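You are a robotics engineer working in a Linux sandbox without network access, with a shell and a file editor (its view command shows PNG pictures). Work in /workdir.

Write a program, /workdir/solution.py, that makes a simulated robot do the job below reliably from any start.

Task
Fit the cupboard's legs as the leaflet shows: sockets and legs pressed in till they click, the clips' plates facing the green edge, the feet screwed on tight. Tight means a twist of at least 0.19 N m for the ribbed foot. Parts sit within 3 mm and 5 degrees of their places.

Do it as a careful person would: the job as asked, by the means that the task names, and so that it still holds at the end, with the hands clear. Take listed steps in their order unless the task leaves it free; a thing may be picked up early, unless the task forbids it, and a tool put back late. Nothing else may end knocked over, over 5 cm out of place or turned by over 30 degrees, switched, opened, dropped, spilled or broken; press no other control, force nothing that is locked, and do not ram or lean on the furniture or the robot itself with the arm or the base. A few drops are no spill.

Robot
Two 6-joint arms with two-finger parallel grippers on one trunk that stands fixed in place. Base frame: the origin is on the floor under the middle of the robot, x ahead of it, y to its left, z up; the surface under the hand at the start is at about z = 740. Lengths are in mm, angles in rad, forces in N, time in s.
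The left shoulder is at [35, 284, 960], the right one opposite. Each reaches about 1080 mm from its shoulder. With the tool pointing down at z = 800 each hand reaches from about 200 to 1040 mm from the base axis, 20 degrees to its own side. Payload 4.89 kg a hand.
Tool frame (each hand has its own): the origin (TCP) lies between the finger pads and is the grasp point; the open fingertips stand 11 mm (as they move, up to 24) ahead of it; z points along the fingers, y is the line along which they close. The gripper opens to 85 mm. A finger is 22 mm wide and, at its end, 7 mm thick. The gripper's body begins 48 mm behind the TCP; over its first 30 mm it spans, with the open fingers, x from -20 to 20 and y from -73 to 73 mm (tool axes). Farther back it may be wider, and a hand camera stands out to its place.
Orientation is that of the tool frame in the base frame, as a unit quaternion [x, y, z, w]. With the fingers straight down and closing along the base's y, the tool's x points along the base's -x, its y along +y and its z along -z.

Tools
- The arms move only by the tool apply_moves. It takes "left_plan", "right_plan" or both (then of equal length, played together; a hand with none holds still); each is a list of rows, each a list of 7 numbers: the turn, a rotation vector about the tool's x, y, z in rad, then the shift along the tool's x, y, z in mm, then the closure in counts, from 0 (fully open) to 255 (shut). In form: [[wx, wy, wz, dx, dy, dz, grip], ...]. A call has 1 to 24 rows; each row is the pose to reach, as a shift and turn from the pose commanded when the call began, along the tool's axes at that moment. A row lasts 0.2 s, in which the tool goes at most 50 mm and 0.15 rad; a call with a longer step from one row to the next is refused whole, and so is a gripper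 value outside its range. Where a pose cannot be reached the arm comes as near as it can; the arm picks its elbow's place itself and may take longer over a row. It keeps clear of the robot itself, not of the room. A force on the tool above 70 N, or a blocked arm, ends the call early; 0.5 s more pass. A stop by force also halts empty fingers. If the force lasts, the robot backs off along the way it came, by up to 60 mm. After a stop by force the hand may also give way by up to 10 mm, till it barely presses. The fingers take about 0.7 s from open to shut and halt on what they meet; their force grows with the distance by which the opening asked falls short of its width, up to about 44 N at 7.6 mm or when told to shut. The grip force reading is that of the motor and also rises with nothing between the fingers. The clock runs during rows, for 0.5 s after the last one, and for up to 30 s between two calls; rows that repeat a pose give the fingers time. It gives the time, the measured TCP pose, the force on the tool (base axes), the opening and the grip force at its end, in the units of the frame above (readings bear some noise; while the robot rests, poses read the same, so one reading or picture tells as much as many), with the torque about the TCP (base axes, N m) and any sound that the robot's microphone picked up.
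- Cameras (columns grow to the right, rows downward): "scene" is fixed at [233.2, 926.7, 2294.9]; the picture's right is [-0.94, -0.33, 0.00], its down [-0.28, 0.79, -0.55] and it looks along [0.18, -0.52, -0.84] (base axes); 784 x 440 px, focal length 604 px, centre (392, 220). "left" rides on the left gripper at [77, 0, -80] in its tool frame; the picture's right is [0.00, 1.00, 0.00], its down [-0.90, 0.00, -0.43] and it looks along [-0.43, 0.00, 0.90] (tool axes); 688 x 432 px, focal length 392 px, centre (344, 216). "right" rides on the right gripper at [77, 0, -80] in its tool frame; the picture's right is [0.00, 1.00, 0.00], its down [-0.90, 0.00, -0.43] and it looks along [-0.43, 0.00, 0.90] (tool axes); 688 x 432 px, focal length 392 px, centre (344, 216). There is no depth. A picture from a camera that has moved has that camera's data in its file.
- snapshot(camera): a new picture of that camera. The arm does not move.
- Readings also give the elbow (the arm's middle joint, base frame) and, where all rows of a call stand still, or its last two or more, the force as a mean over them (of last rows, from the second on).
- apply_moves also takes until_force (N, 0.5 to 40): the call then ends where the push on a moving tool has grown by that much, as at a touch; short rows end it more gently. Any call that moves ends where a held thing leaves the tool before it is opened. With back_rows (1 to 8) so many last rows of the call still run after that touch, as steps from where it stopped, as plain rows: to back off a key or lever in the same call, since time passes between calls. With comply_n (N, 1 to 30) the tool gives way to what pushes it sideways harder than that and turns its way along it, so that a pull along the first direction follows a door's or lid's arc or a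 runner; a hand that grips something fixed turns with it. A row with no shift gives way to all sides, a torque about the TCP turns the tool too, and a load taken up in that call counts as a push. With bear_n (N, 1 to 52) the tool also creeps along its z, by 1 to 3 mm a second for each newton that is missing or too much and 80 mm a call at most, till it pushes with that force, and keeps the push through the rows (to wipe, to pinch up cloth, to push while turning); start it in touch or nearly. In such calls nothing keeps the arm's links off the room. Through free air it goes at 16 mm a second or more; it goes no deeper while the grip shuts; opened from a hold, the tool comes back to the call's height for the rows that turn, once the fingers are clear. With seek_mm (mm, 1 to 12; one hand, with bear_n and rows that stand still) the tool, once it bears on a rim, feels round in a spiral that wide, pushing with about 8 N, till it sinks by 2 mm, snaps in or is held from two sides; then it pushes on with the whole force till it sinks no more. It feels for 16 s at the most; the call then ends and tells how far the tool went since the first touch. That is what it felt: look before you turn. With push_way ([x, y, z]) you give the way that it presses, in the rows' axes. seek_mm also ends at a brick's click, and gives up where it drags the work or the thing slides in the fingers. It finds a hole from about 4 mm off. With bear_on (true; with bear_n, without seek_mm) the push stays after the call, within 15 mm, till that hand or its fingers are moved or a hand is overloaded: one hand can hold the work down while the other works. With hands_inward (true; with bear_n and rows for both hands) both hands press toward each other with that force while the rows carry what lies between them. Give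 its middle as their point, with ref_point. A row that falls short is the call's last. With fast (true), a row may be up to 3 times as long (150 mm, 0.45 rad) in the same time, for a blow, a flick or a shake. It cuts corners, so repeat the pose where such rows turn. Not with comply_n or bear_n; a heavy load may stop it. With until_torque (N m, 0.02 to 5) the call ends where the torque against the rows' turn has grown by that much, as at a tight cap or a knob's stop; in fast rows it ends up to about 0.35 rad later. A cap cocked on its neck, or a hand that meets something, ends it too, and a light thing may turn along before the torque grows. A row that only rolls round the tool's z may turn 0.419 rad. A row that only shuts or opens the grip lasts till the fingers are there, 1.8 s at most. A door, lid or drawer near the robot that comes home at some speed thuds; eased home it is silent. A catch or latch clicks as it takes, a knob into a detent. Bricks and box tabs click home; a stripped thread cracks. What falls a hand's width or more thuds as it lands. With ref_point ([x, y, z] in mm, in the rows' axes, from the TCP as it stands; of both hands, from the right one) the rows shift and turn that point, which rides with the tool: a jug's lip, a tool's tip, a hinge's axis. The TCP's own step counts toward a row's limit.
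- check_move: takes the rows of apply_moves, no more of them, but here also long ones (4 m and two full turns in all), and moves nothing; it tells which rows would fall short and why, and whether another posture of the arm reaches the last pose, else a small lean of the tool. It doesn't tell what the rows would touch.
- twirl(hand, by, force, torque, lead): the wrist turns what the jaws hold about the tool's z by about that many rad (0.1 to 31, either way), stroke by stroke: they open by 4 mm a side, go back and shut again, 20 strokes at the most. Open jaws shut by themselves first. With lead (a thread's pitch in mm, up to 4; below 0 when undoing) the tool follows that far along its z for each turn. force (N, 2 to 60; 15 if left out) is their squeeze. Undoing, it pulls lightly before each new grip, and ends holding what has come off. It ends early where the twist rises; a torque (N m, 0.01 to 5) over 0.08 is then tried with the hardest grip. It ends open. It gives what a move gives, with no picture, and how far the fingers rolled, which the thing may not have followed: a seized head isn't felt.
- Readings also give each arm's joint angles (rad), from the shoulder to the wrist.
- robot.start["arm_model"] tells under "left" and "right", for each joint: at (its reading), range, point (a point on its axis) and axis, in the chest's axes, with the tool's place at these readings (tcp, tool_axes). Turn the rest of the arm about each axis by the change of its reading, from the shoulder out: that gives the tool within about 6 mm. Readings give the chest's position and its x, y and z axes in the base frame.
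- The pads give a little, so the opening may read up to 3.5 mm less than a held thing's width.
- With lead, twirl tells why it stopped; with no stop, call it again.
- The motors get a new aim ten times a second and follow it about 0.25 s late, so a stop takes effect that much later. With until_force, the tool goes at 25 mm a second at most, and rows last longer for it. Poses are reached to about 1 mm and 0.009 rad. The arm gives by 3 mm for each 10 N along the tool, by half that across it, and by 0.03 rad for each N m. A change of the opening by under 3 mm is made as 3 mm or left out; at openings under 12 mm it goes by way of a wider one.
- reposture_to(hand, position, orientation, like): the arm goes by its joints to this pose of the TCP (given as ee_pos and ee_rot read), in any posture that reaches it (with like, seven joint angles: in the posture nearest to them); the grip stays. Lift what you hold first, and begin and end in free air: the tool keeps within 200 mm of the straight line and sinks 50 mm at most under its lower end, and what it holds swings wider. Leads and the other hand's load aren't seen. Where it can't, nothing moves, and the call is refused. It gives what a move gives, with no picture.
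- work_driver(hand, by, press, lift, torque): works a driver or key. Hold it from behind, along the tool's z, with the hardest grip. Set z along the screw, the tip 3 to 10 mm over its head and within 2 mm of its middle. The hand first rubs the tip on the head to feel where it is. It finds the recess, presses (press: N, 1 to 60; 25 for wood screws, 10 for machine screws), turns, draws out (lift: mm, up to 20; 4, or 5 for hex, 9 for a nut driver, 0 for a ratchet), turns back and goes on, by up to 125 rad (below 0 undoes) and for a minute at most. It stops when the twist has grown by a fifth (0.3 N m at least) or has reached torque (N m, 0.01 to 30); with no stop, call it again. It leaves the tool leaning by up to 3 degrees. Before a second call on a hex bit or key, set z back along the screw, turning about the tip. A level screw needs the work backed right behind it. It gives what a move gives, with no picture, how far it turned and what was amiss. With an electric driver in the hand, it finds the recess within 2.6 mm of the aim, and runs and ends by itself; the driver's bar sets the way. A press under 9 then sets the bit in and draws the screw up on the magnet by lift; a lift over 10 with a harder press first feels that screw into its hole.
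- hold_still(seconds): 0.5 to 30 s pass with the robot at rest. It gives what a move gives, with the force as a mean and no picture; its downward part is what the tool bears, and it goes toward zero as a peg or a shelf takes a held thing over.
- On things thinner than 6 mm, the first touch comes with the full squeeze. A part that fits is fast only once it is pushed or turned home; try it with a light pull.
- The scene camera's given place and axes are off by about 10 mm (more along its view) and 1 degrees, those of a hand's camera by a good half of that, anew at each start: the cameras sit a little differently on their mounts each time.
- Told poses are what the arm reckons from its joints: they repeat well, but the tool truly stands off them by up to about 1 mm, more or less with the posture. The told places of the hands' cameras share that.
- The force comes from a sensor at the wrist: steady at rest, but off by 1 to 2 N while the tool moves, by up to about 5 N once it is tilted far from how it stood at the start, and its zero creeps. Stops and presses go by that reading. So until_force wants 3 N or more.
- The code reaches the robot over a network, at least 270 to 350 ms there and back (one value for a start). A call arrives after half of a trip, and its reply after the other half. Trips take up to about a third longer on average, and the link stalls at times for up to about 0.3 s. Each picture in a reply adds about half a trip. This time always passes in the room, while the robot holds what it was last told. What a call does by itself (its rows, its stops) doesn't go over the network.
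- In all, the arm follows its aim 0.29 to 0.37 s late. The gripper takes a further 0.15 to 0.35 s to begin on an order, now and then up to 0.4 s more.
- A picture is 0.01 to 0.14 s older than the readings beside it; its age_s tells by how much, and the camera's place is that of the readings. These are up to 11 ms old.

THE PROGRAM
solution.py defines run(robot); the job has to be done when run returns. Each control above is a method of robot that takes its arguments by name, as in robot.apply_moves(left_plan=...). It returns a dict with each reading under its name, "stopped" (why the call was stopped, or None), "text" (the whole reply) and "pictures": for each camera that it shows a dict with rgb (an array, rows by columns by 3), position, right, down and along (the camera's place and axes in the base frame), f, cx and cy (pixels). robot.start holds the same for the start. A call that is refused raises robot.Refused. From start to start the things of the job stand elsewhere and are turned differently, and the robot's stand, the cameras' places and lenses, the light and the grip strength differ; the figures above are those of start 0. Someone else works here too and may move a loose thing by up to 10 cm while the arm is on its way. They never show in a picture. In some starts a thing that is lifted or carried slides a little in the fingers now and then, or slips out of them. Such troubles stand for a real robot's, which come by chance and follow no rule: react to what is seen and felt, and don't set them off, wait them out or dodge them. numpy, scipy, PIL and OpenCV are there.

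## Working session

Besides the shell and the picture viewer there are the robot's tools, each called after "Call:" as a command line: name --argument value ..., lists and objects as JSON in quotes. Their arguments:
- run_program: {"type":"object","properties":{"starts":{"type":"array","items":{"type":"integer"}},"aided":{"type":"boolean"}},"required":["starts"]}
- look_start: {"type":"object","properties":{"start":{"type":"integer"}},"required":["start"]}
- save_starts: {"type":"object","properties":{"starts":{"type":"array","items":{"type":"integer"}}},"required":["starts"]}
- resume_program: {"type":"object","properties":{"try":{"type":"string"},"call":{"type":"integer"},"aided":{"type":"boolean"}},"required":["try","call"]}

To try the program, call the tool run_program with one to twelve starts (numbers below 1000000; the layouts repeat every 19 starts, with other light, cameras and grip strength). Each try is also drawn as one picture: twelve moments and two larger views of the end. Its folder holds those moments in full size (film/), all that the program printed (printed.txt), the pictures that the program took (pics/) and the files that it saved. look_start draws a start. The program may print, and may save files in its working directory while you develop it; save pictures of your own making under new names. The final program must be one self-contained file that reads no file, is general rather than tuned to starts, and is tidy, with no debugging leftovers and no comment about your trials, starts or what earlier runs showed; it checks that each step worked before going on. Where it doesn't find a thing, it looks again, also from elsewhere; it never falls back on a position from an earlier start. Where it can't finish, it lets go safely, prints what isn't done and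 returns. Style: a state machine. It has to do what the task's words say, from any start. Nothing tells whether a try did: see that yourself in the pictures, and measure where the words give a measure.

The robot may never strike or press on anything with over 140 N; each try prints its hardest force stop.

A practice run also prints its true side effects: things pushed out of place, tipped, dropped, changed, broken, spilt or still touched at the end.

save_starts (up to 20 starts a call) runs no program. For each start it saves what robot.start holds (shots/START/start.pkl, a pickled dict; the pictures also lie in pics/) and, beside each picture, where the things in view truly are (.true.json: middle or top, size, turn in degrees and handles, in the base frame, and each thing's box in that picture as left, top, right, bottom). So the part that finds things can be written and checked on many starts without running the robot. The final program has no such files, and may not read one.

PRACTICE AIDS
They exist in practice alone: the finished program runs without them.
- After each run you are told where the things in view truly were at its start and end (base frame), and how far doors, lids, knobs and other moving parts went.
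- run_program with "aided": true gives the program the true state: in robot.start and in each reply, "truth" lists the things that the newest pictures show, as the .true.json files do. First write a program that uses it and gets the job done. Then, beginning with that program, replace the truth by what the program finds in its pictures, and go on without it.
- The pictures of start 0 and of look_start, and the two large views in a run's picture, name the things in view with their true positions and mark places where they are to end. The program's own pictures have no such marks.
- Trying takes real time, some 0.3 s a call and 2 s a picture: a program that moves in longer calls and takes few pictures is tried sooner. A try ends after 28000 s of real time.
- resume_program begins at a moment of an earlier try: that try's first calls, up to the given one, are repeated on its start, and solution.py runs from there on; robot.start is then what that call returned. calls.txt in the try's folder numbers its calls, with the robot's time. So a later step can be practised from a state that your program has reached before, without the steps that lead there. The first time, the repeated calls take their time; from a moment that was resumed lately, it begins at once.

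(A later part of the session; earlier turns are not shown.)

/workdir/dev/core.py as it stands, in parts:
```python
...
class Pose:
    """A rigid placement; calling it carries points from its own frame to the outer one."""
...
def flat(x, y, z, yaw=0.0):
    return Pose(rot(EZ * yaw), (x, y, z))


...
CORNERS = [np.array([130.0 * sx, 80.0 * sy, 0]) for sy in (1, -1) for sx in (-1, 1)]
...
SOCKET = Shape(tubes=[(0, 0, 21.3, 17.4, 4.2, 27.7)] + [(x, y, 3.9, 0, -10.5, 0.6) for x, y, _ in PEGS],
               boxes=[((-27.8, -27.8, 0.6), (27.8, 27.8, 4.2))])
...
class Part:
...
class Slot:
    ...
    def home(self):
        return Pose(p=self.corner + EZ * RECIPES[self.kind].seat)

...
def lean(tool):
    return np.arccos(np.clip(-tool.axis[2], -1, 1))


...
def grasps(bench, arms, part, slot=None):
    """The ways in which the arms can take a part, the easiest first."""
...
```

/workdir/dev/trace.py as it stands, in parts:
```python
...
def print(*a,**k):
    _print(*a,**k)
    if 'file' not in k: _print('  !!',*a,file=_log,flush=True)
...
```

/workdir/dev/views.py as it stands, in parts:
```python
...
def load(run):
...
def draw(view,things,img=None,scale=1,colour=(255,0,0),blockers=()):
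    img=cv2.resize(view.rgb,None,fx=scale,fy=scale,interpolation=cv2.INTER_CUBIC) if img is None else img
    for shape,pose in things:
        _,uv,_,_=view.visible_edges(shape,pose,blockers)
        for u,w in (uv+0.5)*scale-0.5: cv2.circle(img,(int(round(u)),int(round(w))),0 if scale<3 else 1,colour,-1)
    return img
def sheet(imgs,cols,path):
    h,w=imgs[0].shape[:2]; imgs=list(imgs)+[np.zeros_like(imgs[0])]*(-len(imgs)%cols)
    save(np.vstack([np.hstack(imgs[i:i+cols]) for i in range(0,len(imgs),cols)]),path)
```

Call:
run_program --starts '[37,24,25,26]'

```text
start 37: the program ran to its end; ended at 1588 s after 449 calls; force stops 0; side effects: none; picture: runs/022_start37/film.png
truly, at the start (base frame, mm): cupboard base middle [690.0, -4.0, 749.0], turned 170.0 degrees; orange plinth clip middle [860.0, 285.0, 750.0], turned -102.0 degrees; orange plinth clip middle [897.0, -292.0, 750.0], turned -72.0 degrees; leg socket middle [498.0, 224.0, 759.0], turned -157.0 degrees; grey leg middle [741.0, 260.0, 757.0], turned 59.0 degrees; ribbed foot middle [715.0, 407.0, 763.0], turned 85.0 degrees; leg socket middle [553.0, -440.0, 759.0], turned 119.0 degrees; grey leg middle [744.0, -353.0, 757.0], turned -45.0 degrees; ribbed foot middle [482.0, -333.0, 763.0], turned -52.0 degrees; leg socket middle [950.0, 321.0, 759.0], turned 106.0 degrees; grey leg middle [581.0, 295.0, 757.0], turned -79.0 degrees; ribbed foot middle [649.0, 262.0, 763.0], turned -173.0 degrees; leg socket middle [580.0, -291.0, 759.0], turned 43.0 degrees; grey leg middle [847.0, -221.0, 757.0], turned -33.0 degrees; ribbed foot middle [1005.0, -241.0, 763.0], turned -43.0 degrees
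truly, at the end (base frame, mm): cupboard base middle [690.0, -4.0, 749.0], turned 171.0 degrees; orange plinth clip middle [831.0, 49.0, 796.0], turned 171.0 degrees; orange plinth clip middle [574.0, 92.0, 796.0], turned 172.0 degrees; leg socket middle [573.0, 85.0, 767.0], turned 171.0 degrees; grey leg middle [830.0, 43.0, 818.0], turned 166.0 degrees; ribbed foot middle [573.0, 85.0, 867.0], turned 69.0 degrees; leg socket middle [547.0, -73.0, 767.0], turned 171.0 degrees; grey leg middle [803.0, -115.0, 818.0], turned -175.0 degrees; ribbed foot middle [803.0, -115.0, 867.0], turned -36.0 degrees; leg socket middle [830.0, 42.0, 767.0], turned 81.0 degrees; grey leg middle [573.0, 85.0, 818.0], turned -135.0 degrees; ribbed foot middle [830.0, 43.0, 867.0], turned -174.0 degrees; leg socket middle [803.0, -115.0, 767.0], turned 81.0 degrees; grey leg middle [547.0, -73.0, 818.0], turned -148.0 degrees; ribbed foot middle [547.0, -73.0, 867.0], turned 124.0 degrees
grasp: the fingers did not close on the leg
the clip stopped 56 mm short of its place
all parts are fitted

start 24: the program ran to its end; ended at 1579 s after 458 calls; force stops 0; side effects: none; picture: runs/022_start24/film.png
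truly, at the start (base frame, mm): cupboard base middle [599.0, 1.0, 749.0], turned -92.0 degrees; orange plinth clip middle [662.0, 271.0, 750.0], turned -117.0 degrees; orange plinth clip middle [767.0, -292.0, 750.0], turned 35.0 degrees; leg socket middle [734.0, 377.0, 759.0], turned 178.0 degrees; grey leg middle [626.0, 397.0, 757.0], turned -11.0 degrees; ribbed foot middle [527.0, 483.0, 763.0], turned 158.0 degrees; leg socket middle [628.0, -322.0, 759.0], turned -35.0 degrees; grey leg middle [798.0, -424.0, 757.0], turned -43.0 degrees; ribbed foot middle [937.0, -233.0, 763.0], turned -162.0 degrees; leg socket middle [466.0, 382.0, 759.0], turned -8.0 degrees; grey leg middle [878.0, 375.0, 757.0], turned -166.0 degrees; ribbed foot middle [575.0, 276.0, 763.0], turned -89.0 degrees; leg socket middle [520.0, -427.0, 759.0], turned 81.0 degrees; grey leg middle [811.0, 73.0, 757.0], turned 87.0 degrees; ribbed foot middle [493.0, -327.0, 763.0], turned 43.0 degrees
truly, at the end (base frame, mm): cupboard base middle [598.0, 1.0, 749.0], turned -93.0 degrees; orange plinth clip middle [529.0, 134.0, 796.0], turned -93.0 degrees; orange plinth clip middle [516.0, -126.0, 796.0], turned -93.0 degrees; leg socket middle [694.0, 126.0, 767.0], turned 177.0 degrees; grey leg middle [535.0, 134.0, 818.0], turned 163.0 degrees; ribbed foot middle [683.0, -133.0, 867.0], turned -44.0 degrees; leg socket middle [683.0, -133.0, 767.0], turned -3.0 degrees; grey leg middle [523.0, -126.0, 818.0], turned 178.0 degrees; ribbed foot middle [535.0, 134.0, 867.0], turned -126.0 degrees; leg socket middle [535.0, 134.0, 767.0], turned -3.0 degrees; grey leg middle [683.0, -133.0, 818.0], turned 59.0 degrees; leg socket middle [523.0, -126.0, 767.0], turned 87.0 degrees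; grey leg middle [694.0, 127.0, 818.0], turned 162.0 degrees; ribbed foot middle [523.0, -126.0, 867.0], turned 81.0 degrees
carry: the left arm did not get where it was sent (stopped in row 14 (left hand): the held thing left the tool; the commanded pose is now the measured one)
check: the socket is not in its place
carry: the left arm did not get where it was sent (stopped in row 10 (left hand): the held thing left the tool; the commanded pose is now the measured one)
all parts are fitted

start 25: the program ran to its end; ended at 1444 s after 395 calls; force stops 0; side effects: none; picture: runs/022_start25/film.png
truly, at the start (base frame, mm): cupboard base middle [681.0, -50.0, 749.0], turned -90.0 degrees; orange plinth clip middle [480.0, 132.0, 750.0], turned 135.0 degrees; orange plinth clip middle [661.0, -287.0, 750.0], turned 121.0 degrees; leg socket middle [781.0, 329.0, 759.0], turned -25.0 degrees; grey leg middle [835.0, 206.0, 757.0], turned -79.0 degrees; ribbed foot middle [577.0, 421.0, 763.0], turned -88.0 degrees; leg socket middle [490.0, -183.0, 759.0], turned -78.0 degrees; grey leg middle [778.0, -352.0, 757.0], turned -115.0 degrees; ribbed foot middle [480.0, -273.0, 763.0], turned -16.0 degrees; leg socket middle [580.0, 270.0, 759.0], turned 6.0 degrees; grey leg middle [890.0, 289.0, 757.0], turned -98.0 degrees; ribbed foot middle [624.0, 179.0, 763.0], turned 6.0 degrees; leg socket middle [573.0, -344.0, 759.0], turned 73.0 degrees; grey leg middle [928.0, -355.0, 757.0], turned 137.0 degrees; ribbed foot middle [569.0, -442.0, 763.0], turned -157.0 degrees
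truly, at the end (base frame, mm): cupboard base middle [680.0, -51.0, 749.0], turned -90.0 degrees; orange plinth clip middle [604.0, -181.0, 796.0], turned -90.0 degrees; leg socket middle [611.0, 79.0, 767.0], turned -90.0 degrees; grey leg middle [610.0, -181.0, 818.0], turned -174.0 degrees; leg socket middle [610.0, -181.0, 767.0], turned -90.0 degrees; grey leg middle [770.0, -181.0, 818.0], turned -170.0 degrees; ribbed foot middle [610.0, -181.0, 867.0], turned -5.0 degrees; grey leg middle [611.0, 79.0, 818.0], turned 165.0 degrees; ribbed foot middle [611.0, 79.0, 867.0], turned 1.0 degrees; leg socket middle [770.0, -181.0, 767.0], turned 90.0 degrees; ribbed foot middle [770.0, -181.0, 867.0], turned -134.0 degrees
all parts are fitted

start 26: the program ran to its end; ended at 1522 s after 446 calls; force stops 0; side effects: none; picture: runs/022_start26/film.png
truly, at the start (base frame, mm): cupboard base middle [643.0, -41.0, 749.0], turned -89.0 degrees; orange plinth clip middle [824.0, 214.0, 750.0], turned -7.0 degrees; orange plinth clip middle [811.0, -322.0, 750.0], turned -64.0 degrees; leg socket middle [580.0, 198.0, 759.0], turned -108.0 degrees; grey leg middle [650.0, 346.0, 757.0], turned 124.0 degrees; ribbed foot middle [438.0, 19.0, 763.0], turned -91.0 degrees; leg socket middle [498.0, -310.0, 759.0], turned 75.0 degrees; grey leg middle [674.0, -504.0, 757.0], turned -128.0 degrees; ribbed foot middle [592.0, -291.0, 763.0], turned -104.0 degrees; leg socket middle [532.0, 292.0, 759.0], turned 147.0 degrees; grey leg middle [838.0, 81.0, 757.0], turned -84.0 degrees; ribbed foot middle [430.0, 135.0, 763.0], turned -72.0 degrees; leg socket middle [565.0, -399.0, 759.0], turned -12.0 degrees; grey leg middle [850.0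, -458.0, 757.0], turned 89.0 degrees; ribbed foot middle [696.0, -343.0, 763.0], turned -119.0 degrees
truly, at the end (base frame, mm): cupboard base middle [641.0, -42.0, 749.0], turned -89.0 degrees; orange plinth clip middle [564.0, 86.0, 796.0], turned -90.0 degrees; orange plinth clip middle [567.0, -174.0, 796.0], turned -89.0 degrees; leg socket middle [570.0, 87.0, 767.0], turned -89.0 degrees; grey leg middle [570.0, 86.0, 818.0], turned 166.0 degrees; ribbed foot middle [570.0, 86.0, 867.0], turned -82.0 degrees; leg socket middle [734.0, -171.0, 767.0], turned 91.0 degrees; grey leg middle [574.0, -174.0, 818.0], turned -158.0 degrees; ribbed foot middle [734.0, -171.0, 867.0], turned -92.0 degrees; leg socket middle [730.0, 89.0, 767.0], turned 91.0 degrees; grey leg middle [730.0, 89.0, 818.0], turned -149.0 degrees; ribbed foot middle [730.0, 89.0, 867.0], turned -78.0 degrees; leg socket middle [574.0, -173.0, 767.0], turned 1.0 degrees; grey leg middle [734.0, -171.0, 818.0], turned -164.0 degrees; ribbed foot middle [574.0, -174.0, 867.0], turned -110.0 degrees
grasp: the fingers did not close on the socket
the leg stopped 23 mm short of its place
the leg stopped 22 mm short of its place
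the clip stopped 55 mm short of its place
set_clip: the clip can't be reached
set_clip: the clip can't be reached
all parts are fitted
```

```bash
cd /workdir; ls runs/022_start37 | head; for s in 37 24 25 26; do echo "== $s"; grep -n "!!" runs/022_start$s/trace.txt | cut -c1-160; done
```

```text
calls.txt
film
film.png
pics
printed.txt
solution.py
trace.txt
views.pkl
== 37
102:  !! grasp: the fingers did not close on the leg
252:  !! the clip stopped 56 mm short of its place
433:  !! all parts are fitted
== 24
61:  !! carry: the left arm did not get where it was sent (stopped in row 14 (left hand): the held thing left the tool; the commanded pose is now the measured o
90:  !! check: the socket is not in its place
314:  !! carry: the left arm did not get where it was sent (stopped in row 10 (left hand): the held thing left the tool; the commanded pose is now the measured 
454:  !! all parts are fitted
== 25
385:  !! all parts are fitted
== 26
25:  !! grasp: the fingers did not close on the socket
120:  !! the leg stopped 23 mm short of its place
186:  !! the leg stopped 22 mm short of its place
262:  !! the clip stopped 55 mm short of its place
425:  !! set_clip: the clip can't be reached
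436:  !! set_clip: the clip can't be reached
459:  !! all parts are fitted
```

View /workdir/runs/022_start26/film.png

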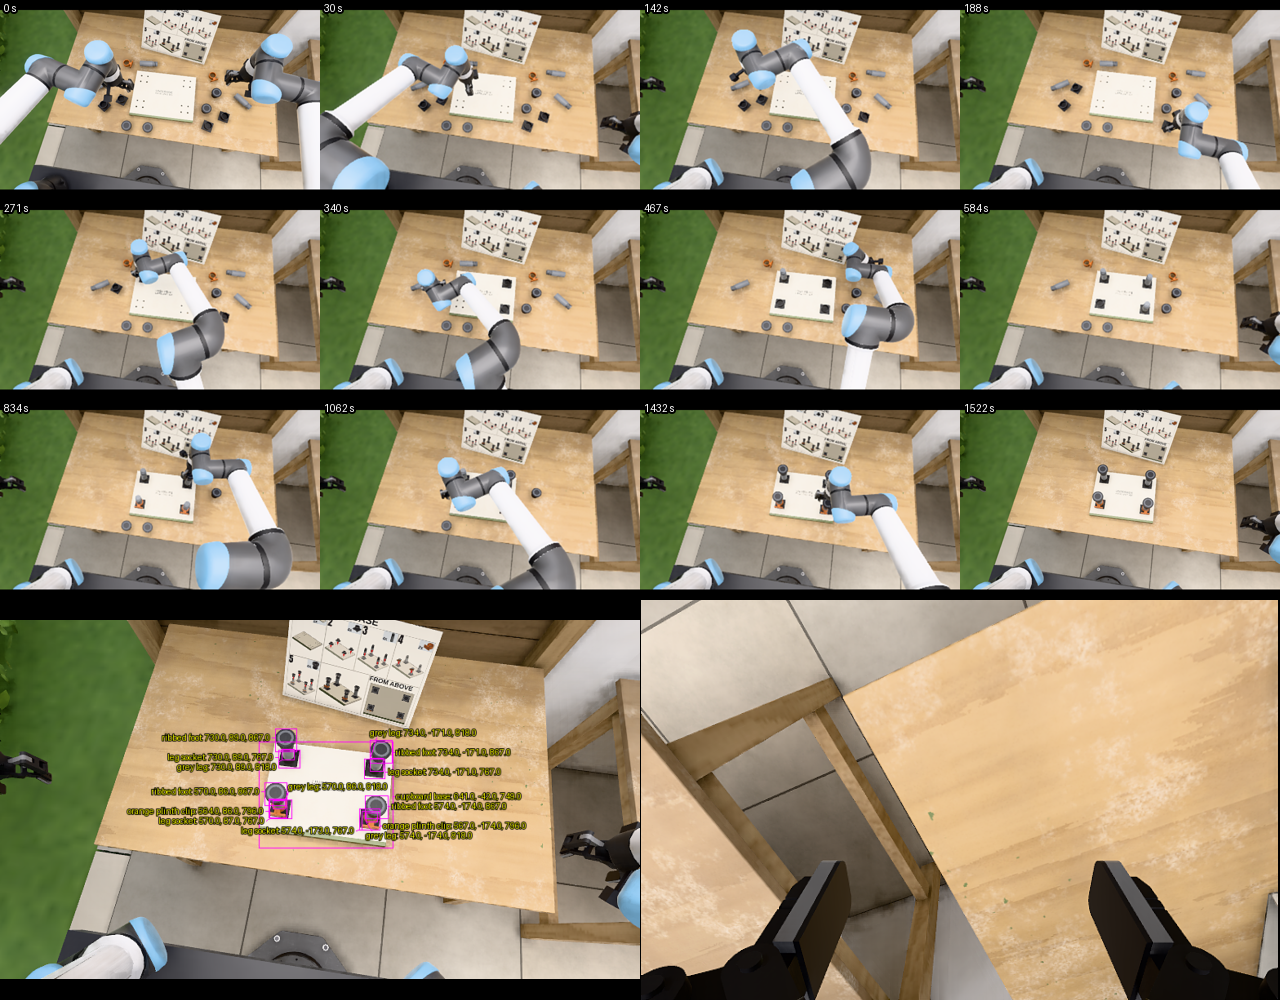

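```bash
cd /workdir; t=runs/022_start26/trace.txt; sed -n '16,32p;108,135p;176,196p' $t | cut -c1-210; echo ....; sed -n '250,285p;412,459p' $t | cut -c1-210
```

```text
       look 14 miss [ 0.3 -0.7  0.4]
       look 15 miss [ 0.2  0.1 -0.1]
     [('leg', 90, [650.0, 344.0], 1.65), ('leg', 90, [839.0, 80.0], 1.73), ('socket', 0, [530.0, 290.0], 1.66), ('socket', 0, [578.0, 196.0], 1.71), ('socket', 0, [496.0, -310.0], 1.72), ('socket', 0, [563.0, -
[105s #35] CHOOSE right
     socket tilt 0 [578.2 196.2 759.1] right lean 0 open 63 cost 0.0 cpu 1.2
[105s #35] APPROACH right
       look 16 miss [ 1.  -0.2 -0.8]
[144s #38] GRASP right
       apply_moves [579.1 197.4 779.4] F [-0.7  0.4  0.7] tw 0.0 gap 63.1 []
  !! grasp: the fingers did not close on the socket
[165s #43] RECOVER right
[168s #45] SEARCH right
       look 17 miss [ 0.5  0.5 -0.2]
     [('leg', 90, [650.0, 344.0], 1.65), ('leg', 90, [839.0, 80.0], 1.73), ('socket', 0, [496.0, -310.0], 1.72), ('socket', 0, [563.0, -399.0], 1.73), ('leg', 90, [672.0, -505.0], 1.66), ('leg', 90, [848.0, -45
[172s #48] CHOOSE right
     socket tilt 0 [ 496.2 -310.2  759.4] right lean 0 open 63 cost 0.2 cpu 1.3
[172s #48] APPROACH right
     leg tilt 90 [838.6  79.8 758. ] right lean 45 open 54 cost 2.6 cpu 1.4
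[360s #118] APPROACH right
       look 31 miss [0.1 0.6 0.1]
[366s #120] GRASP right
       apply_moves [838.2  70.5 767. ] F [-1.2 -1.6  0.1] tw -0.18 gap 54.3 []
[387s #125] CARRY right
[393s #126] AIM right
       look 32 miss [0.9 0.4 0.8]
       held leg shift [-1.5 -0.   1.7] turn [ 0.1 -0.  -0. ] score 0.82 firm (0.84) [731.2  91.1 861.6] 
       board True [-2.2 -1.3  0. ] 0.04
[393s #127] INSERT right
       apply_moves [717.9  82.4 851.7] F [-3.9 -0.7 -2. ] tw -0.17 gap 34.1 []
  !! the leg stopped 23 mm short of its place
[399s #130] CARRY right
[401s #131] AIM right
       look 33 miss [-0.1 -0.1  0.2]
       held leg shift [ 0.2 -0.2 -0.6] turn [ 0.3 -0.  -0. ] score 0.79 firm (0.77) [727.   87.7 862.9] 
       board True [-0.1 -0.1  0. ] 0.02
[401s #132] INSERT right
       apply_moves [719.4  83.8 829.6] F [-4.4 -0.3 -0.6] tw -0.22 gap 34.1 []
[410s #136] CHECK right
       look 34 miss [ 1.4 -0.2  0.2]
       board True [1.1 1.1 0. ] -0.01
       slot leg [-130.   80.] [ 0.4 -0.   0.5] yaw -0.0 ax [  0.1   0.3 100. ] 
[415s #139] PRESS right
       apply_moves [728.8  89.1 897.4] F [-1.3  0.6  1.4] tw 0.0 gap 0.0 []
       apply_moves [729.   89.3 897.2] F [-1.6  0.5  9.1] tw 0.0 gap 0.0 []
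       apply_moves [729.5  89.8 897. ] F [-2.6 -0.1 18. ] tw 0.0 gap 0.0 []
       look 41 miss [-0.3 -0.2  1.2]
[518s #180] GRASP right
       apply_moves [ 665.1 -512.4  765.5] F [-3.6 -1.  -1.1] tw -0.23 gap 54.3 []
[531s #184] CARRY right
[537s #185] AIM right
       look 42 miss [0.1 0.3 0.2]
       held leg shift [-1.1 -0.1  1.5] turn [-0.1 -0.   0. ] score 0.86 firm (0.88) [ 574.4 -173.   862.3] 
       board True [-2.  -0.3  0. ] 0.06
[537s #186] INSERT right
       apply_moves [ 561.1 -177.1  852.3] F [-4.5 -0.4 -0.9] tw -0.06 gap 33.7 []
  !! the leg stopped 22 mm short of its place
[544s #189] CARRY right
[545s #190] AIM right
       look 43 miss [ 0.1  0.6 -0.1]
       held leg shift [ 0.1  0.1 -2.7] turn [-0.3  0.3  0. ] score 0.85 SWUNG [ 568.3 -174.   864.5] 
       board True [0. 0. 0.] 0.01
[545s #191] INSERT right
       apply_moves [ 564.7 -175.6  830.6] F [-4.8 -0.9 -1.3] tw -0.05 gap 33.7 []
[555s #195] CHECK right
       look 44 miss [ 1.  -0.3  0.1]
       board True [ 1.9 -0.   0. ] -0.09
....
     clip tilt 0 [ 809.9 -323.4  749.8] right lean 40 open 62 cost 7.5 cpu 0.3
[688s #249] APPROACH left
       look 53 miss [ 1.4  0.4 -0.1]
[699s #252] GRASP right
       apply_moves [ 808.4 -324.8  765.9] F [-3.8 -1.3 -1.8] tw -0.14 gap 62.0 []
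[715s #256] CARRY right
[719s #257] AIM right
       look 54 miss [ 1.  -0.3 -0.2]
       held clip shift [ 0.6 -0.4  0.7] turn [-0.2  0.3  1.3] score 0.81 firm (0.80) [ 567.4 -175.2  906.5] 
       board True [-2.9 -0.1  0. ] 0.11
[719s #258] INSERT right
       apply_moves [ 562.8 -176.2  867.3] F [-3.4 -0.6 -2.3] tw -0.02 gap 40.7 []
  !! the clip stopped 55 mm short of its place
[726s #261] CARRY right
[728s #262] AIM right
       look 55 miss [ 0.3 -0.2  0.1]
       held clip shift [ 0.2 -0.1 -0.2] turn [-0.1  0.1  0.1] score 0.79 firm (0.79) [ 564.6 -174.7  907.7] 
       board True [-0.3  0.3  0. ] 0.02
[728s #263] INSERT right
       apply_moves [ 564.  -175.6  812.2] F [-3.8 -0.1 -2.2] tw -0.06 gap 40.7 []
[740s #267] CHECK right
       look 56 miss [0.5 0.  0.4]
       board True [1.2 0.1 0. ] -0.08
       slot clip [130. -80.] [0.3 0.3 1.4] yaw -0.3 ax [ -0.1  -0.1 100. ] 
[744s #270] CHOOSE right
     foot tilt 0 [ 590.9 -292.1  762.1] right lean 0 open 76 cost -0.8 cpu 1.5
[744s #270] APPROACH right
       look 57 miss [ 0.1 -0.1 -0. ]
[749s #272] GRASP right
       apply_moves [ 592.1 -291.1  789.3] F [0.  0.1 0.7] tw 0.01 gap 75.2 []
[763s #276] CARRY right
[766s #277] AIM right
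       look 58 miss [ 0.1  0.1 -0.8]
       held foot shift [ 0.7 -0.4  0.4] turn [-0.4  0.  -0. ] score 0.90 firm (0.90) [ 731.7 -171.6  936.7] 
       board True [-0.4  0.1  0. ] -0.04
[766s #278] INSERT right
[1436s #416] CHOOSE right
[1436s #416] INSPECT right
[1436s #416] CHOOSE right
[1436s #416] CHECK right
       look 77 miss [ 0.1 -0.1 -0.8]
       board True [0.2 1.  0. ] -0.04
       slot clip [-130.  -80.] [-0.   0.8 -0.1] yaw -0.5 ax [  0.1  -0.2 100. ] 
[1440s #418] CHOOSE right
[1440s #418] CHECK right
       look 78 miss [ 0.4 -0.5  0.9]
       board True [ 0.  -0.5  0. ] 0.01
       slot clip [130. -80.] [-0.3  0.7 -0.4] yaw -4.9 ax [  0.1   0.  100. ] 
[1444s #420] SET_CLIP right
  !! set_clip: the clip can't be reached
[1444s #420] RECOVER right
[1448s #422] SEARCH right
       look 79 miss [-0.3 -1.2  0.8]
     [] [649.7 -43.1 757.8] yaw -89.1 ax [  0.   0. 100.] [ 911.9 -104.   739.8] yaw -101.6 ax [-80.   16.4  57.8]
[1452s #425] CHOOSE right
[1452s #425] CHECK right
       look 80 miss [ 0.6 -0.1  0.2]
       board True [-0.1 -0.5  0. ] -0.05
       slot clip [130. -80.] [ 0.2  0.8 -0.9] yaw -4.8 ax [  0.1   0.3 100. ] 
[1462s #427] SET_CLIP right
  !! set_clip: the clip can't be reached
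[1462s #427] RECOVER right
[1466s #429] SEARCH right
       look 81 miss [0.3 0.1 1.3]
     [] [649.8 -43.7 757.8] yaw -89.2 ax [  0.   0. 100.] [ 911.9 -104.   739.8] yaw -101.6 ax [-80.   16.4  57.8]
[1471s #432] CHOOSE right
[1471s #432] CHECK right
       look 82 miss [ 0.6 -0.3  0.1]
       board True [-0.1  0.6  0. ] 0.04
       slot clip [130. -80.] [ 0.3  0.5 -0.3] yaw -4.8 ax [  0.1   0.  100. ] 
[1488s #434] SET_CLIP right
       apply_moves [ 578.6 -177.9  809.4] F [ 1.8 -2.4  0.6] tw -0.1 gap 62.0 []
       apply_moves [ 578.8 -177.6  809.7] F [ 2.1 -1.9  0.3] tw -0.13 gap 42.0 []
[1506s #440] CHECK right
       look 83 miss [ 0.8 -1.2  0.8]
       board True [ 0.1 -0.1  0. ] -0.10
       slot clip [130. -80.] [-0.5 -0.2  2.9] yaw 0.0 ax [  0.2  -0.7 100. ] 
[1511s #443] CHECK right
       look 84 miss [0.8 0.  0.7]
       board True [-0.2 -0.6  0. ] 0.05
       slot clip [130. -80.] [-0.2  0.4 -1.7] yaw -0.2 ax [ -0.    0.2 100. ] 
[1516s #445] CHOOSE right
[1516s #445] FINISH right
  !! all parts are fitted
```

View /workdir/runs/022_start25/film.png

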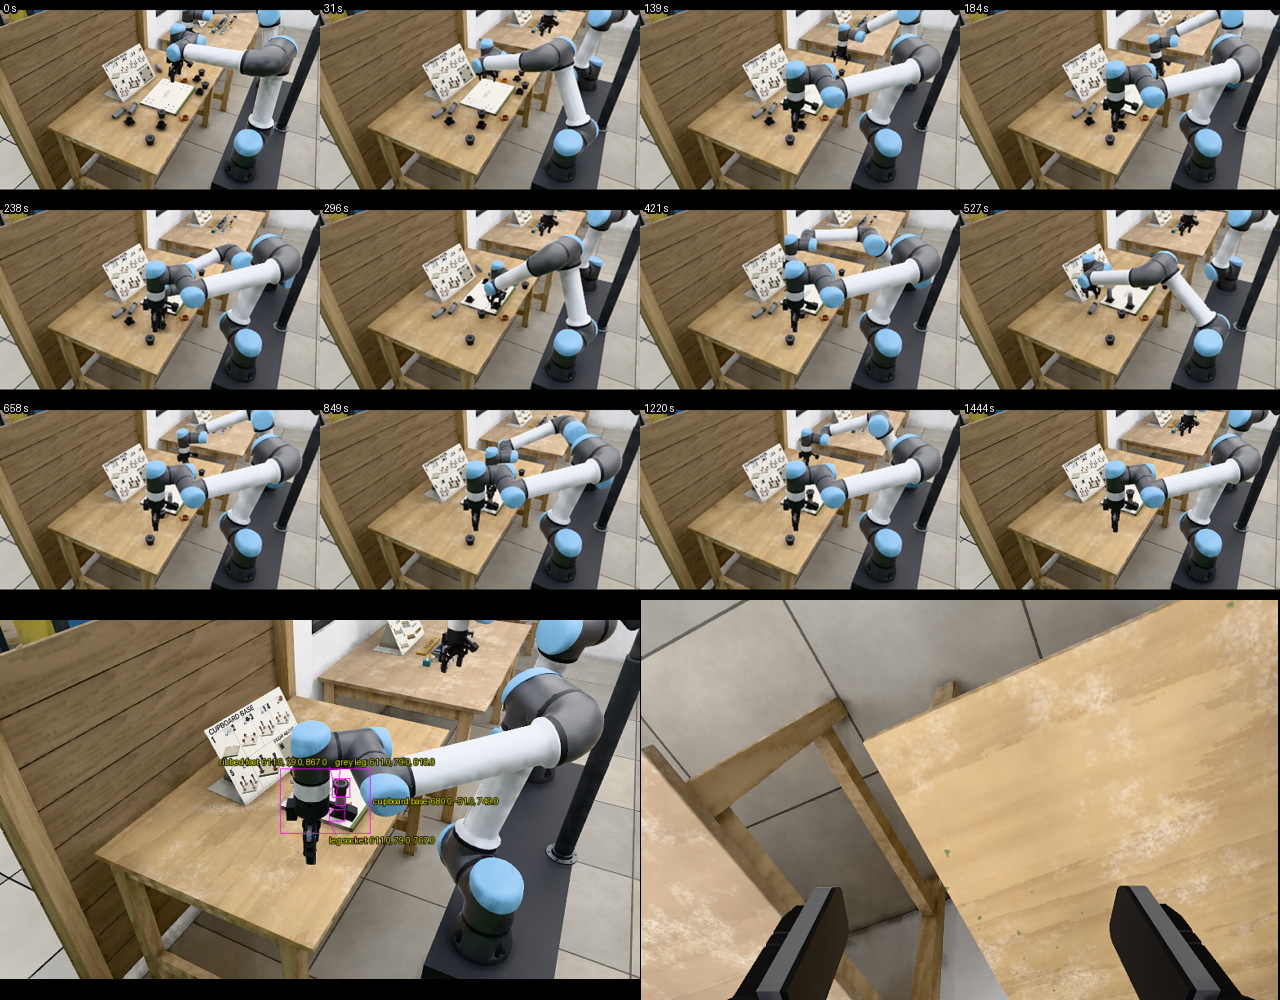

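```bash
cd /workdir; for r in runs/02[012]_start* runs/019_start19; do echo "$r: $(grep -E 'slot clip|INSPECT' $r/trace.txt | sed -E 's/.*slot clip \[ ?(-?130).*yaw (-?[0-9.]+) ax.*/\1:\2/; s/.*INSPECT.*/|/' | cut -c1-14 | tr '\n' ' ')"; done; echo; t=runs/022_start26/trace.txt; sed -n '285,345p' $t | cut -c1-170
```

```text
runs/020_start20: -130:0.2 
runs/020_start21: 
runs/020_start22: 
runs/020_start23: -130:-0.1 130:-0.2 | -130:0.0 130:-0.0 
runs/021_start20: -130:0.5 
runs/021_start21: 
runs/021_start22: 130:0.4 130:-4.0 130:-7.2 130:7.8 130:-8.3 130:6.0 130:-7.0 130:-7.1 130:7.4 130:-8.5 130:-7.4 
runs/021_start23: 130:0.1 
runs/022_start24: 130:0.3 -130:-0.4 | -130:-0.2 130:0.2 
runs/022_start25: 130:-0.2 -130:-0.4 | -130:-0.4 130:-0.0 
runs/022_start26: -130:-0.5 130:-0.3 | -130:-0.5 130:-4.9 130:-4.8 130:-4.8 130:0.0 130:-0.2 
runs/022_start37: 130:0.3 -130:0.3 | -130:0.2 130:1.9 
runs/019_start19: 130:-0.3 -130:-0.4 | -130:0.3 130:-0.1 

[766s #278] INSERT right
       apply_moves [ 733.7 -170.4  903. ] F [-0.3 -0.3  1.4] tw 0.0 gap 55.2 []
[775s #282] CHECK right
       look 59 miss [ 1.2  0.6 -0.2]
       board True [-0.4 -0.4  0. ] -0.08
       slot foot [130.  80.] [-0.3 -0.1  9.4] yaw 0.0 ax [ -0.2   0.7 100. ] 
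[778s #285] SCREW right
       apply_moves [ 732.5 -171.   902.5] F [-0.4  0.5  0.2] tw 0.01 gap 72.4 []
       twirl [ 732.6 -171.2  898.1] F [-0.1  0.7 -0.3] tw -0.01 gap 68.9 ['fingers rolled: 12.008']
       twirl [ 733.3 -170.7  896.5] F [-0.8  0.4 -0.1] tw 0.01 gap 68.0 ['fingers rolled: 5.515', 'stopped: the twist at the wrist rose to the torque asked for']
[879s #291] CHECK right
       look 60 miss [0.1 0.8 0.3]
       board True [ 0.1 -0.2  0. ] -0.05
       slot foot [130.  80.] [-0.9  0.3  0. ] yaw -0.0 ax [  0.1   0.7 100. ] 
[885s #294] TIGHTEN right
       apply_moves [ 731.9 -171.8  892.8] F [-0.5  0.7  0. ] tw 0.0 gap 71.9 []
       apply_moves [ 731.9 -171.   893.6] F [-0.6  0.2  1.7] tw 0.21 gap 55.7 []
       apply_moves [ 731.9 -171.1  893.5] F [-0.8  3.2  3. ] tw 0.25 gap 55.7 []
       apply_moves [ 731.9 -171.1  893.5] F [-0.2  2.1  3.1] tw 0.29 gap 55.7 []
[905s #303] CHECK right
       look 61 miss [ 0.2 -1.2  0.1]
       board True [ 0.2 -0.   0. ] 0.10
       slot foot [130.  80.] [-0.5 -0.2  0.8] yaw 0.0 ax [ -0.7   0.6 100. ] 
[911s #306] CHOOSE right
     foot tilt 0 [435.3  19.6 762.3] right lean 0 open 76 cost -0.6 cpu 1.0
[911s #306] APPROACH right
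       look 62 miss [ 0.  -0.2  0.1]
[916s #308] GRASP right
       apply_moves [437.   18.8 789.6] F [-0.6  0.5 -0.1] tw 0.01 gap 75.2 []
[937s #312] CARRY right
[940s #313] AIM right
       look 63 miss [ 1.  -0.5  0.2]
       held foot shift [-0.4 -0.3  0.2] turn [-0.1 -0.1  0. ] score 0.91 firm (0.92) [568.1  84.8 935.9] 
       board True [ 0.1 -0.   0. ] -0.09
[940s #314] INSERT right
       apply_moves [568.4  86.1 902.7] F [-0.6  1.   0.8] tw 0.01 gap 55.2 []
[949s #318] CHECK right
       look 64 miss [ 1.4 -0.2  0.8]
       board True [-0.1 -0.1  0. ] 0.01
       slot foot [-130.  -80.] [ 0.3 -0.4  9.6] yaw 0.0 ax [ -0.1   0.3 100. ] 
[952s #321] SCREW right
       apply_moves [568.8  86.1 902.4] F [0.2 0.4 0.7] tw 0.02 gap 72.4 []
       twirl [570.1  86.1 897.9] F [-0.7  0.6 -0.2] tw 0.01 gap 68.9 ['fingers rolled: 12.008']
       twirl [570.9  87.3 897.1] F [-0.9  0.3  0.5] tw 0.01 gap 68.0 ['fingers rolled: 6.318', 'stopped: the twist at the wrist rose to the torque asked for']
[1061s #327] CHECK right
       look 65 miss [-0.4  0.8  0.4]
       board True [-0.1 -0.1  0. ] -0.13
       slot foot [-130.  -80.] [-0.6  1.1  0.4] yaw -0.0 ax [  0.1   1.2 100. ] 
[1067s #330] TIGHTEN right
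       apply_moves [568.4  85.5 892.9] F [-1.   0.   0.7] tw 0.03 gap 71.9 []
       apply_moves [568.2  85.7 893.3] F [-0.6  1.2  0.5] tw 0.25 gap 54.8 []
       apply_moves [568.2  85.8 893.3] F [-1.   0.3  0.1] tw 0.3 gap 54.8 []
       apply_moves [568.1  85.7 893.3] F [-1.2  0.9  0.1] tw 0.33 gap 54.8 []
[1088s #339] CHECK right
       look 66 miss [-0.  -0.5  0.6]
       board True [0.3 0.9 0. ] 0.18
       slot foot [-130.  -80.] [0.2 0.9 0.8] yaw -0.0 ax [ -0.4   0.1 100. ] 
[1093s #342] CHOOSE right
     foot tilt 0 [427.6 134.5 762.5] right lean 0 open 76 cost -0.5 cpu 0.7
[1093s #342] APPROACH right
       look 67 miss [ 0.2 -0.2 -0.2]
```

```bash
cd /workdir; t=runs/022_start24/trace.txt; sed -n '52,112p;305,330p' $t | cut -c1-250; cat dev/views.py
```

```text
       slot socket [130. -80.] [-0.2  0.2 -1.3] yaw -0.0 ax [ -0.5  -0.  100. ] 
[206s #65] CHOOSE right
     socket tilt 0 [734.9 378.1 760.2] left lean 0 open 63 cost 0.2 cpu 0.6
[206s #65] APPROACH right
       look 22 miss [-0.3 -0.3  0.2]
[216s #68] GRASP left
       apply_moves [735.1 377.1 779.6] F [0.4 0.  0.5] tw 0.02 gap 63.3 []
[234s #72] CARRY left
       apply_moves [696.4 124.7 837.6] F [0.2 0.2 0.3] tw 0.02 gap 31.5 ['stopped in row 14 (left hand): the held thing left the tool; the commanded pose is now the']
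  !! carry: the left arm did not get where it was sent (stopped in row 14 (left hand): the held thing left the tool; the commanded pose is now the measured one)
[238s #73] RECOVER left
[242s #75] SEARCH left
       look 23 miss [ 0.1  0.6 -0.2]
     [('foot', 0, [528.0, 484.0], 1.81), ('socket', 0, [467.0, 383.0], 1.77), ('leg', 90, [799.0, -424.0], 1.73), ('foot', 0, [938.0, -233.0], 1.71), ('foot', 0, [576.0, 277.0], 1.81), ('clip', 0, [768.0, -292.0], 1.78), ('foot', 0, [494.0, -327.0], 
[246s #78] CHOOSE left
[246s #78] CHECK left
       look 24 miss [-0.8 -0.5 -0.2]
       board True [0.1 1.5 0. ] -0.01
       slot socket [-130.   80.] [-0.3  0.1  2. ] yaw 0.0 ax [ -0.1   0.1 100. ] 
[251s #80] PRESS left
       apply_moves [696.4 126.6 820.7] F [-0.1  0.2  1.9] tw 0.03 gap 30.0 []
       apply_moves [696.4 126.5 820.5] F [-2.5  0.6 11. ] tw 0.02 gap 30.3 []
       apply_moves [696.4 126.3 820.3] F [-5.2  1.5 21.6] tw 0.03 gap 30.9 []
       apply_moves [696.4 125.6 820.4] F [-7.9  0.4 32.2] tw 0.04 gap 27.3 []
       apply_moves [696.4 125.4 820.1] F [-10.7   0.5  42.2] tw 0.05 gap 27.9 []
       apply_moves [696.3 125.2 820. ] F [-11.8   1.   47.1] tw 0.02 gap 28.5 []
       apply_moves [696.3 126.4 799.2] F [ 0.9 -0.2  3.2] tw 0.02 gap 32.1 ['stopped in row 3 (left hand): the held thing left the tool; the commanded pose is now the ']
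       apply_moves [696.4 126.4 841.6] F [ 0.4 -0.3 -0.2] tw 0.01 gap 26.4 ['stopped in row 3 (left hand): the held thing left the tool; the commanded pose is now the ']
[273s #91] CHECK left
       look 25 miss [-0.2  1.8  0.1]
       board True [ 0.4 -0.4  0. ] -0.04
       slot socket [-130.   80.] None 
       look 26 miss [-1.  -1.  -0.1]
       board True [-1.   0.2  0. ] 0.01
       slot socket [-130.   80.] None 
       look 27 miss [-0.5 -0.7  0.4]
       board True [0.1 0.7 0. ] 0.01
       slot socket [-130.   80.] None 
  !! check: the socket is not in its place
[292s #99] RECOVER left
[296s #101] SEARCH left
       look 28 miss [-0.5 -1.1 -0.1]
     [('foot', 0, [528.0, 484.0], 1.81), ('socket', 0, [467.0, 383.0], 1.77), ('leg', 90, [799.0, -424.0], 1.73), ('foot', 0, [938.0, -233.0], 1.71), ('foot', 0, [576.0, 277.0], 1.81), ('clip', 0, [768.0, -292.0], 1.78), ('foot', 0, [494.0, -327.0], 
[299s #104] CHOOSE left
     socket tilt 0 [702.3 150.1 778.2] left lean 0 open 63 cost -0.3 cpu 0.6
[299s #104] APPROACH left
       look 29 miss [ 0.2 -0.5  0. ]
[320s #107] GRASP left
       apply_moves [702.5 148.7 798.1] F [ 0.3 -0.4  1.1] tw 0.03 gap 63.3 []
[340s #111] CARRY left
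[342s #112] AIM left
       look 30 miss [ 0.   0.2 -0.2]
       held socket shift [-0.5 -0.1  0.5] turn [ 0. -0. -0.] score 0.58 firm (0.57) [696.2 128.  817.3] 
       board True [ 0.4 -0.8  0. ] 0.02
[342s #113] INSERT left
       apply_moves [695.9 126.3 786.8] F [-0.4  0.   3.5] tw 0.04 gap 42.9 ['heard: snap']
[351s #117] CHECK left
       look 31 miss [0.5 0.6 0.2]
       board True [0.1 0.1 0. ] -0.04
       slot socket [-130.   80.] [ 0.2 -0.2 -0.7] yaw -0.0 ax [  0.1  -0.4 100. ] 
[354s #120] CHOOSE left
       slot foot [-130.   80.] [-0.5 -0.1  0.7] yaw 0.0 ax [ -0.1   0.3 100. ] 
[918s #309] CHOOSE left
     foot tilt 0 [527.5 484.8 763.3] left lean 0 open 76 cost -0.0 cpu 0.8
[918s #309] APPROACH left
       look 62 miss [ 0.2  0.5 -1.2]
[924s #311] GRASP left
       apply_moves [527.2 484.2 790.1] F [0.2 0.4 1.4] tw 0.03 gap 75.3 []
[942s #315] CARRY left
       apply_moves [531.6 302.6 853.7] F [1.  0.5 1.2] tw 0.02 gap 0.0 ['stopped in row 10 (left hand): the held thing left the tool; the commanded pose is now the']
  !! carry: the left arm did not get where it was sent (stopped in row 10 (left hand): the held thing left the tool; the commanded pose is now the measured one)
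[945s #316] RECOVER left
[949s #318] SEARCH left
       look 63 miss [-0.8  0.5 -0.6]
     [('foot', 0, [938.0, -233.0], 1.71), ('foot', 0, [494.0, -327.0], 1.64), ('foot', 180, [548.0, 231.0], 1.65)] [609.7   1.5 758.9] yaw -92.4 ax [  0.   0. 100.] [902.  84. 740.] yaw -85.1 ax [-81.3  -6.9  57.8]
[952s #321] CHOOSE left
     foot tilt 180 [547.7 231.4 763.4] left lean 52 open 60 cost 1.7 cpu 0.9
[952s #321] APPROACH left
       look 64 miss [-0.3 -0.2 -0. ]
[969s #323] GRASP left
       apply_moves [553.4 236.9 779.7] F [1.4 1.5 2. ] tw 0.0 gap 60.0 []
[991s #327] CARRY left
[996s #328] PUT_DOWN left
       apply_moves [647.8   3.  788. ] F [-0.7  1.2  2.2] tw -0.11 gap 39.6 []
[1004s #331] CHOOSE left
     foot tilt 78 [664.6  -0.8 783.7] right lean 29 open 76 cost 0.7 cpu 0.8
[1004s #331] APPROACH left
import sys,pickle,glob
sys.path.insert(0,'/workdir/dev')
from core import *
np.set_printoptions(precision=2,suppress=True,linewidth=200)
def load(run):
    d=glob.glob(f'/workdir/runs/{run}*')[0]
    out=[]
    for p in pickle.load(open(d+'/views.pkl','rb')):
        pic=dict(p['pic']); pic['rgb']=cv2.imdecode(pic['rgb'],1)
        v=View(pic,Pose(*p['tool']),Pose(*p['mount']),p['gap']); v.info=p
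        v.board=p['board'] and Pose(*p['board']); v.held=p['held'] and Pose(*p['held']); v.truth=p['truth']
        out.append(v)
    return out
def save(img,path): cv2.imwrite(path,np.ascontiguousarray(img[...,::-1]))
def draw(view,things,img=None,scale=1,colour=(255,0,0),blockers=()):
    img=cv2.resize(view.rgb,None,fx=scale,fy=scale,interpolation=cv2.INTER_CUBIC) if img is None else img
    for shape,pose in things:
        _,uv,_,_=view.visible_edges(shape,pose,blockers)
        for u,w in (uv+0.5)*scale-0.5: cv2.circle(img,(int(round(u)),int(round(w))),0 if scale<3 else 1,colour,-1)
    return img
def sheet(imgs,cols,path):
    h,w=imgs[0].shape[:2]; imgs=list(imgs)+[np.zeros_like(imgs[0])]*(-len(imgs)%cols)
    save(np.vstack([np.hstack(imgs[i:i+cols]) for i in range(0,len(imgs),cols)]),path)
```

```bash
cd /workdir/dev; cat > t3.py <<'E'
from views import *
V=load('022_start24'); ims=[]
for i in (23,24,25):
    v=V[i]; ims.append(draw(v,[(SOCKET,v.board@Pose(p=CORNERS[0]))]))
V=load('022_start25')
for v in V[-3:]: ims.append(v.rgb)
sheet([cv2.resize(i,None,fx=.8,fy=.8) for i in ims],3,'/workdir/tmp/a.png')
E
python3 t3.py
```

```text
(no output)
```

View /workdir/tmp/a.png

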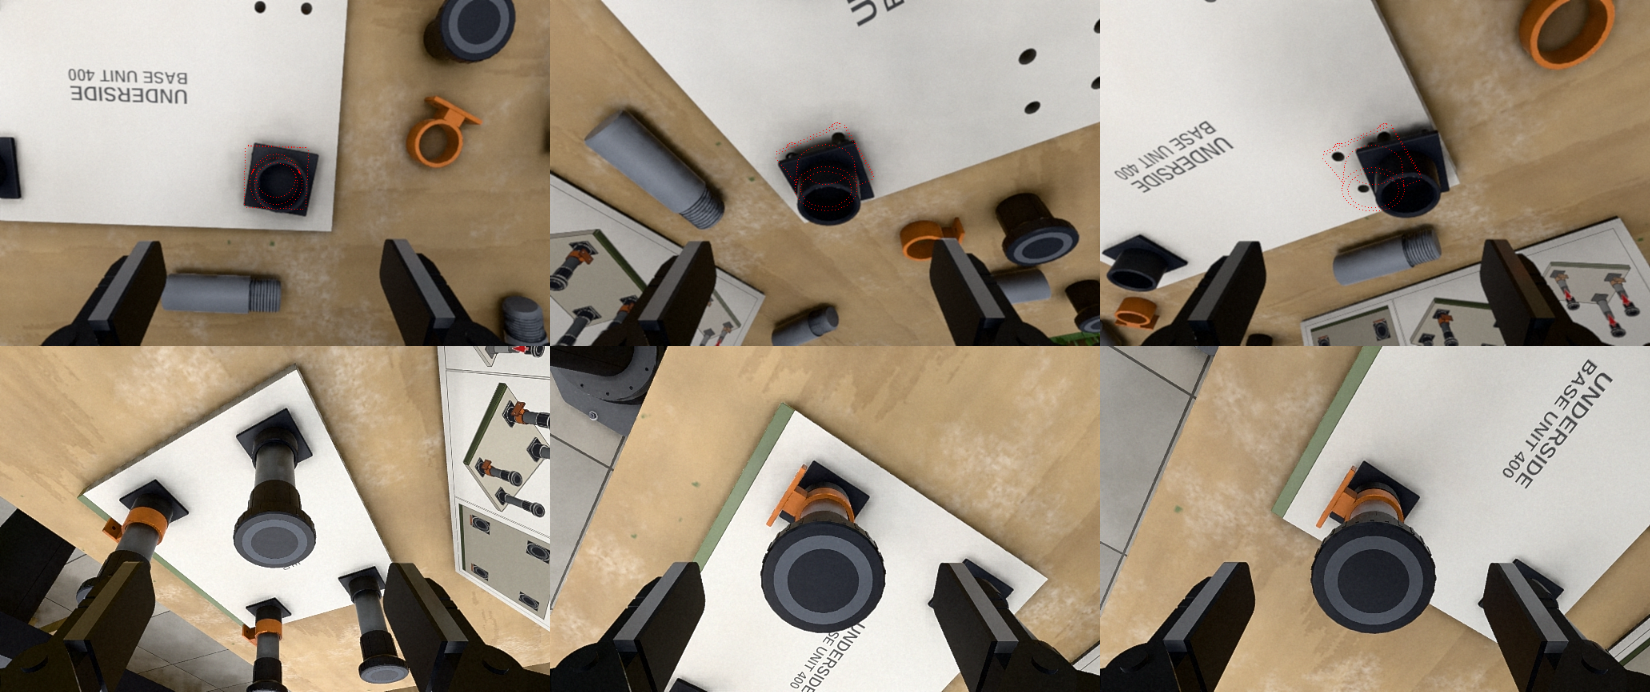

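```bash
cd /workdir/dev; cat > tclip.py <<'E'
from testplan import *
for s in range(19):
    arms,b=load(s); b.loose=[]
    for x in b.slots: x.filled=x.done=x.fast=True
    out=[]
    for slot in b.slots[8:10]:
        for yaw in (-.1,0,.1):
            g=grasps(b,arms,Part('clip',b.board@slot.home@flat(0,0,0,yaw)),slot)
            out.append(f'{len(g):3d}'+(f'/{g[0].cost:.1f}/{np.degrees(lean(g[0].tool)):.0f}/{g[0].width:.0f}' if g else '----------'))
    print(s,b.board.p[:2].round(),round(np.degrees(b.board.yaw)),' '.join(out),flush=True)
E
python3 tclip.py
```

```text
0 [671. -69.] -91  60/5.7/45/42  52/5.8/40/42  56/5.7/45/42  54/5.7/45/42  45/5.8/40/42  53/5.7/45/42
1 [642.  50.] -90  55/5.7/45/42  47/5.8/40/42  58/5.7/45/42  56/5.7/45/42  53/5.8/40/42  63/5.7/45/42
2 [ 742. -100.] -90  50/5.8/40/42  48/5.8/40/42  52/5.8/45/42  47/5.7/45/42  43/5.8/40/42  48/5.8/40/42
3 [692.  50.] -90  53/5.8/40/42  41/5.8/40/42  54/5.7/45/42  56/5.7/45/42  52/5.8/40/42  56/5.7/45/42
4 [692.   0.] -90  51/5.8/40/42  53/5.8/40/42  58/5.7/45/42  58/5.7/45/42  53/5.8/40/42  51/5.8/40/42
5 [609.   1.] -92  57/5.7/45/42  53/5.8/40/42  58/5.7/45/42  58/5.7/45/42  53/5.8/40/42  63/5.7/45/42
6 [692. -50.] -90  56/5.7/45/42  52/5.8/40/42  56/5.7/45/42  54/5.7/45/42  45/5.8/40/42  53/5.8/40/42
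7 [653. -41.] -89  63/5.7/45/42  53/5.8/40/42  56/5.7/45/42  58/5.7/45/42  47/5.8/40/42  55/5.7/45/42
8 [742.   0.] -90  40/5.8/40/42  42/5.8/40/42  50/5.7/45/42  50/5.7/45/42  42/5.8/40/42  40/5.8/40/42
9 [ 742. -100.] -90  50/5.8/40/42  48/5.8/40/42  52/5.8/45/42  47/5.7/45/42  43/5.8/40/42  48/5.8/40/42
10 [628. -21.] -90  61/5.7/45/42  53/5.8/40/42  58/5.7/45/42  58/5.7/45/42  53/5.8/40/42  57/5.7/45/42
11 [692.  50.] -90  53/5.8/40/42  41/5.8/40/42  54/5.7/45/42  56/5.7/45/42  52/5.8/40/42  56/5.7/45/42
12 [716.  13.] -90  48/5.8/40/42  42/5.8/40/42  52/5.7/45/42  52/5.7/45/42  50/5.8/40/42  48/5.8/40/42
13 [762. -35.] -90  36/6.0/40/42  44/5.9/40/42  48/5.8/45/42  50/5.7/45/42  38/5.8/40/42  36/5.9/40/42
14 [742.   0.] -90  40/5.8/40/42  42/5.8/40/42  50/5.7/45/42  50/5.7/45/42  42/5.8/40/42  40/5.8/40/42
15 [592. -50.] -90  63/5.7/45/42  53/5.8/40/42  60/5.7/45/42  56/5.7/45/42  47/5.8/40/42  49/5.7/45/42
16 [742.   0.] -90  40/5.8/40/42  42/5.8/40/42  50/5.7/45/42  50/5.7/45/42  42/5.8/40/42  40/5.8/40/42
17 [679.  34.] -92  53/5.8/40/42  47/5.8/40/42  54/5.7/45/42  56/5.7/45/42  53/5.8/40/42  63/5.7/45/42
18 [688. -14.] 170  48/5.8/45/42  38/5.9/40/42  34/5.9/40/42  52/5.8/45/42  48/5.8/40/42  60/5.7/45/42
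```

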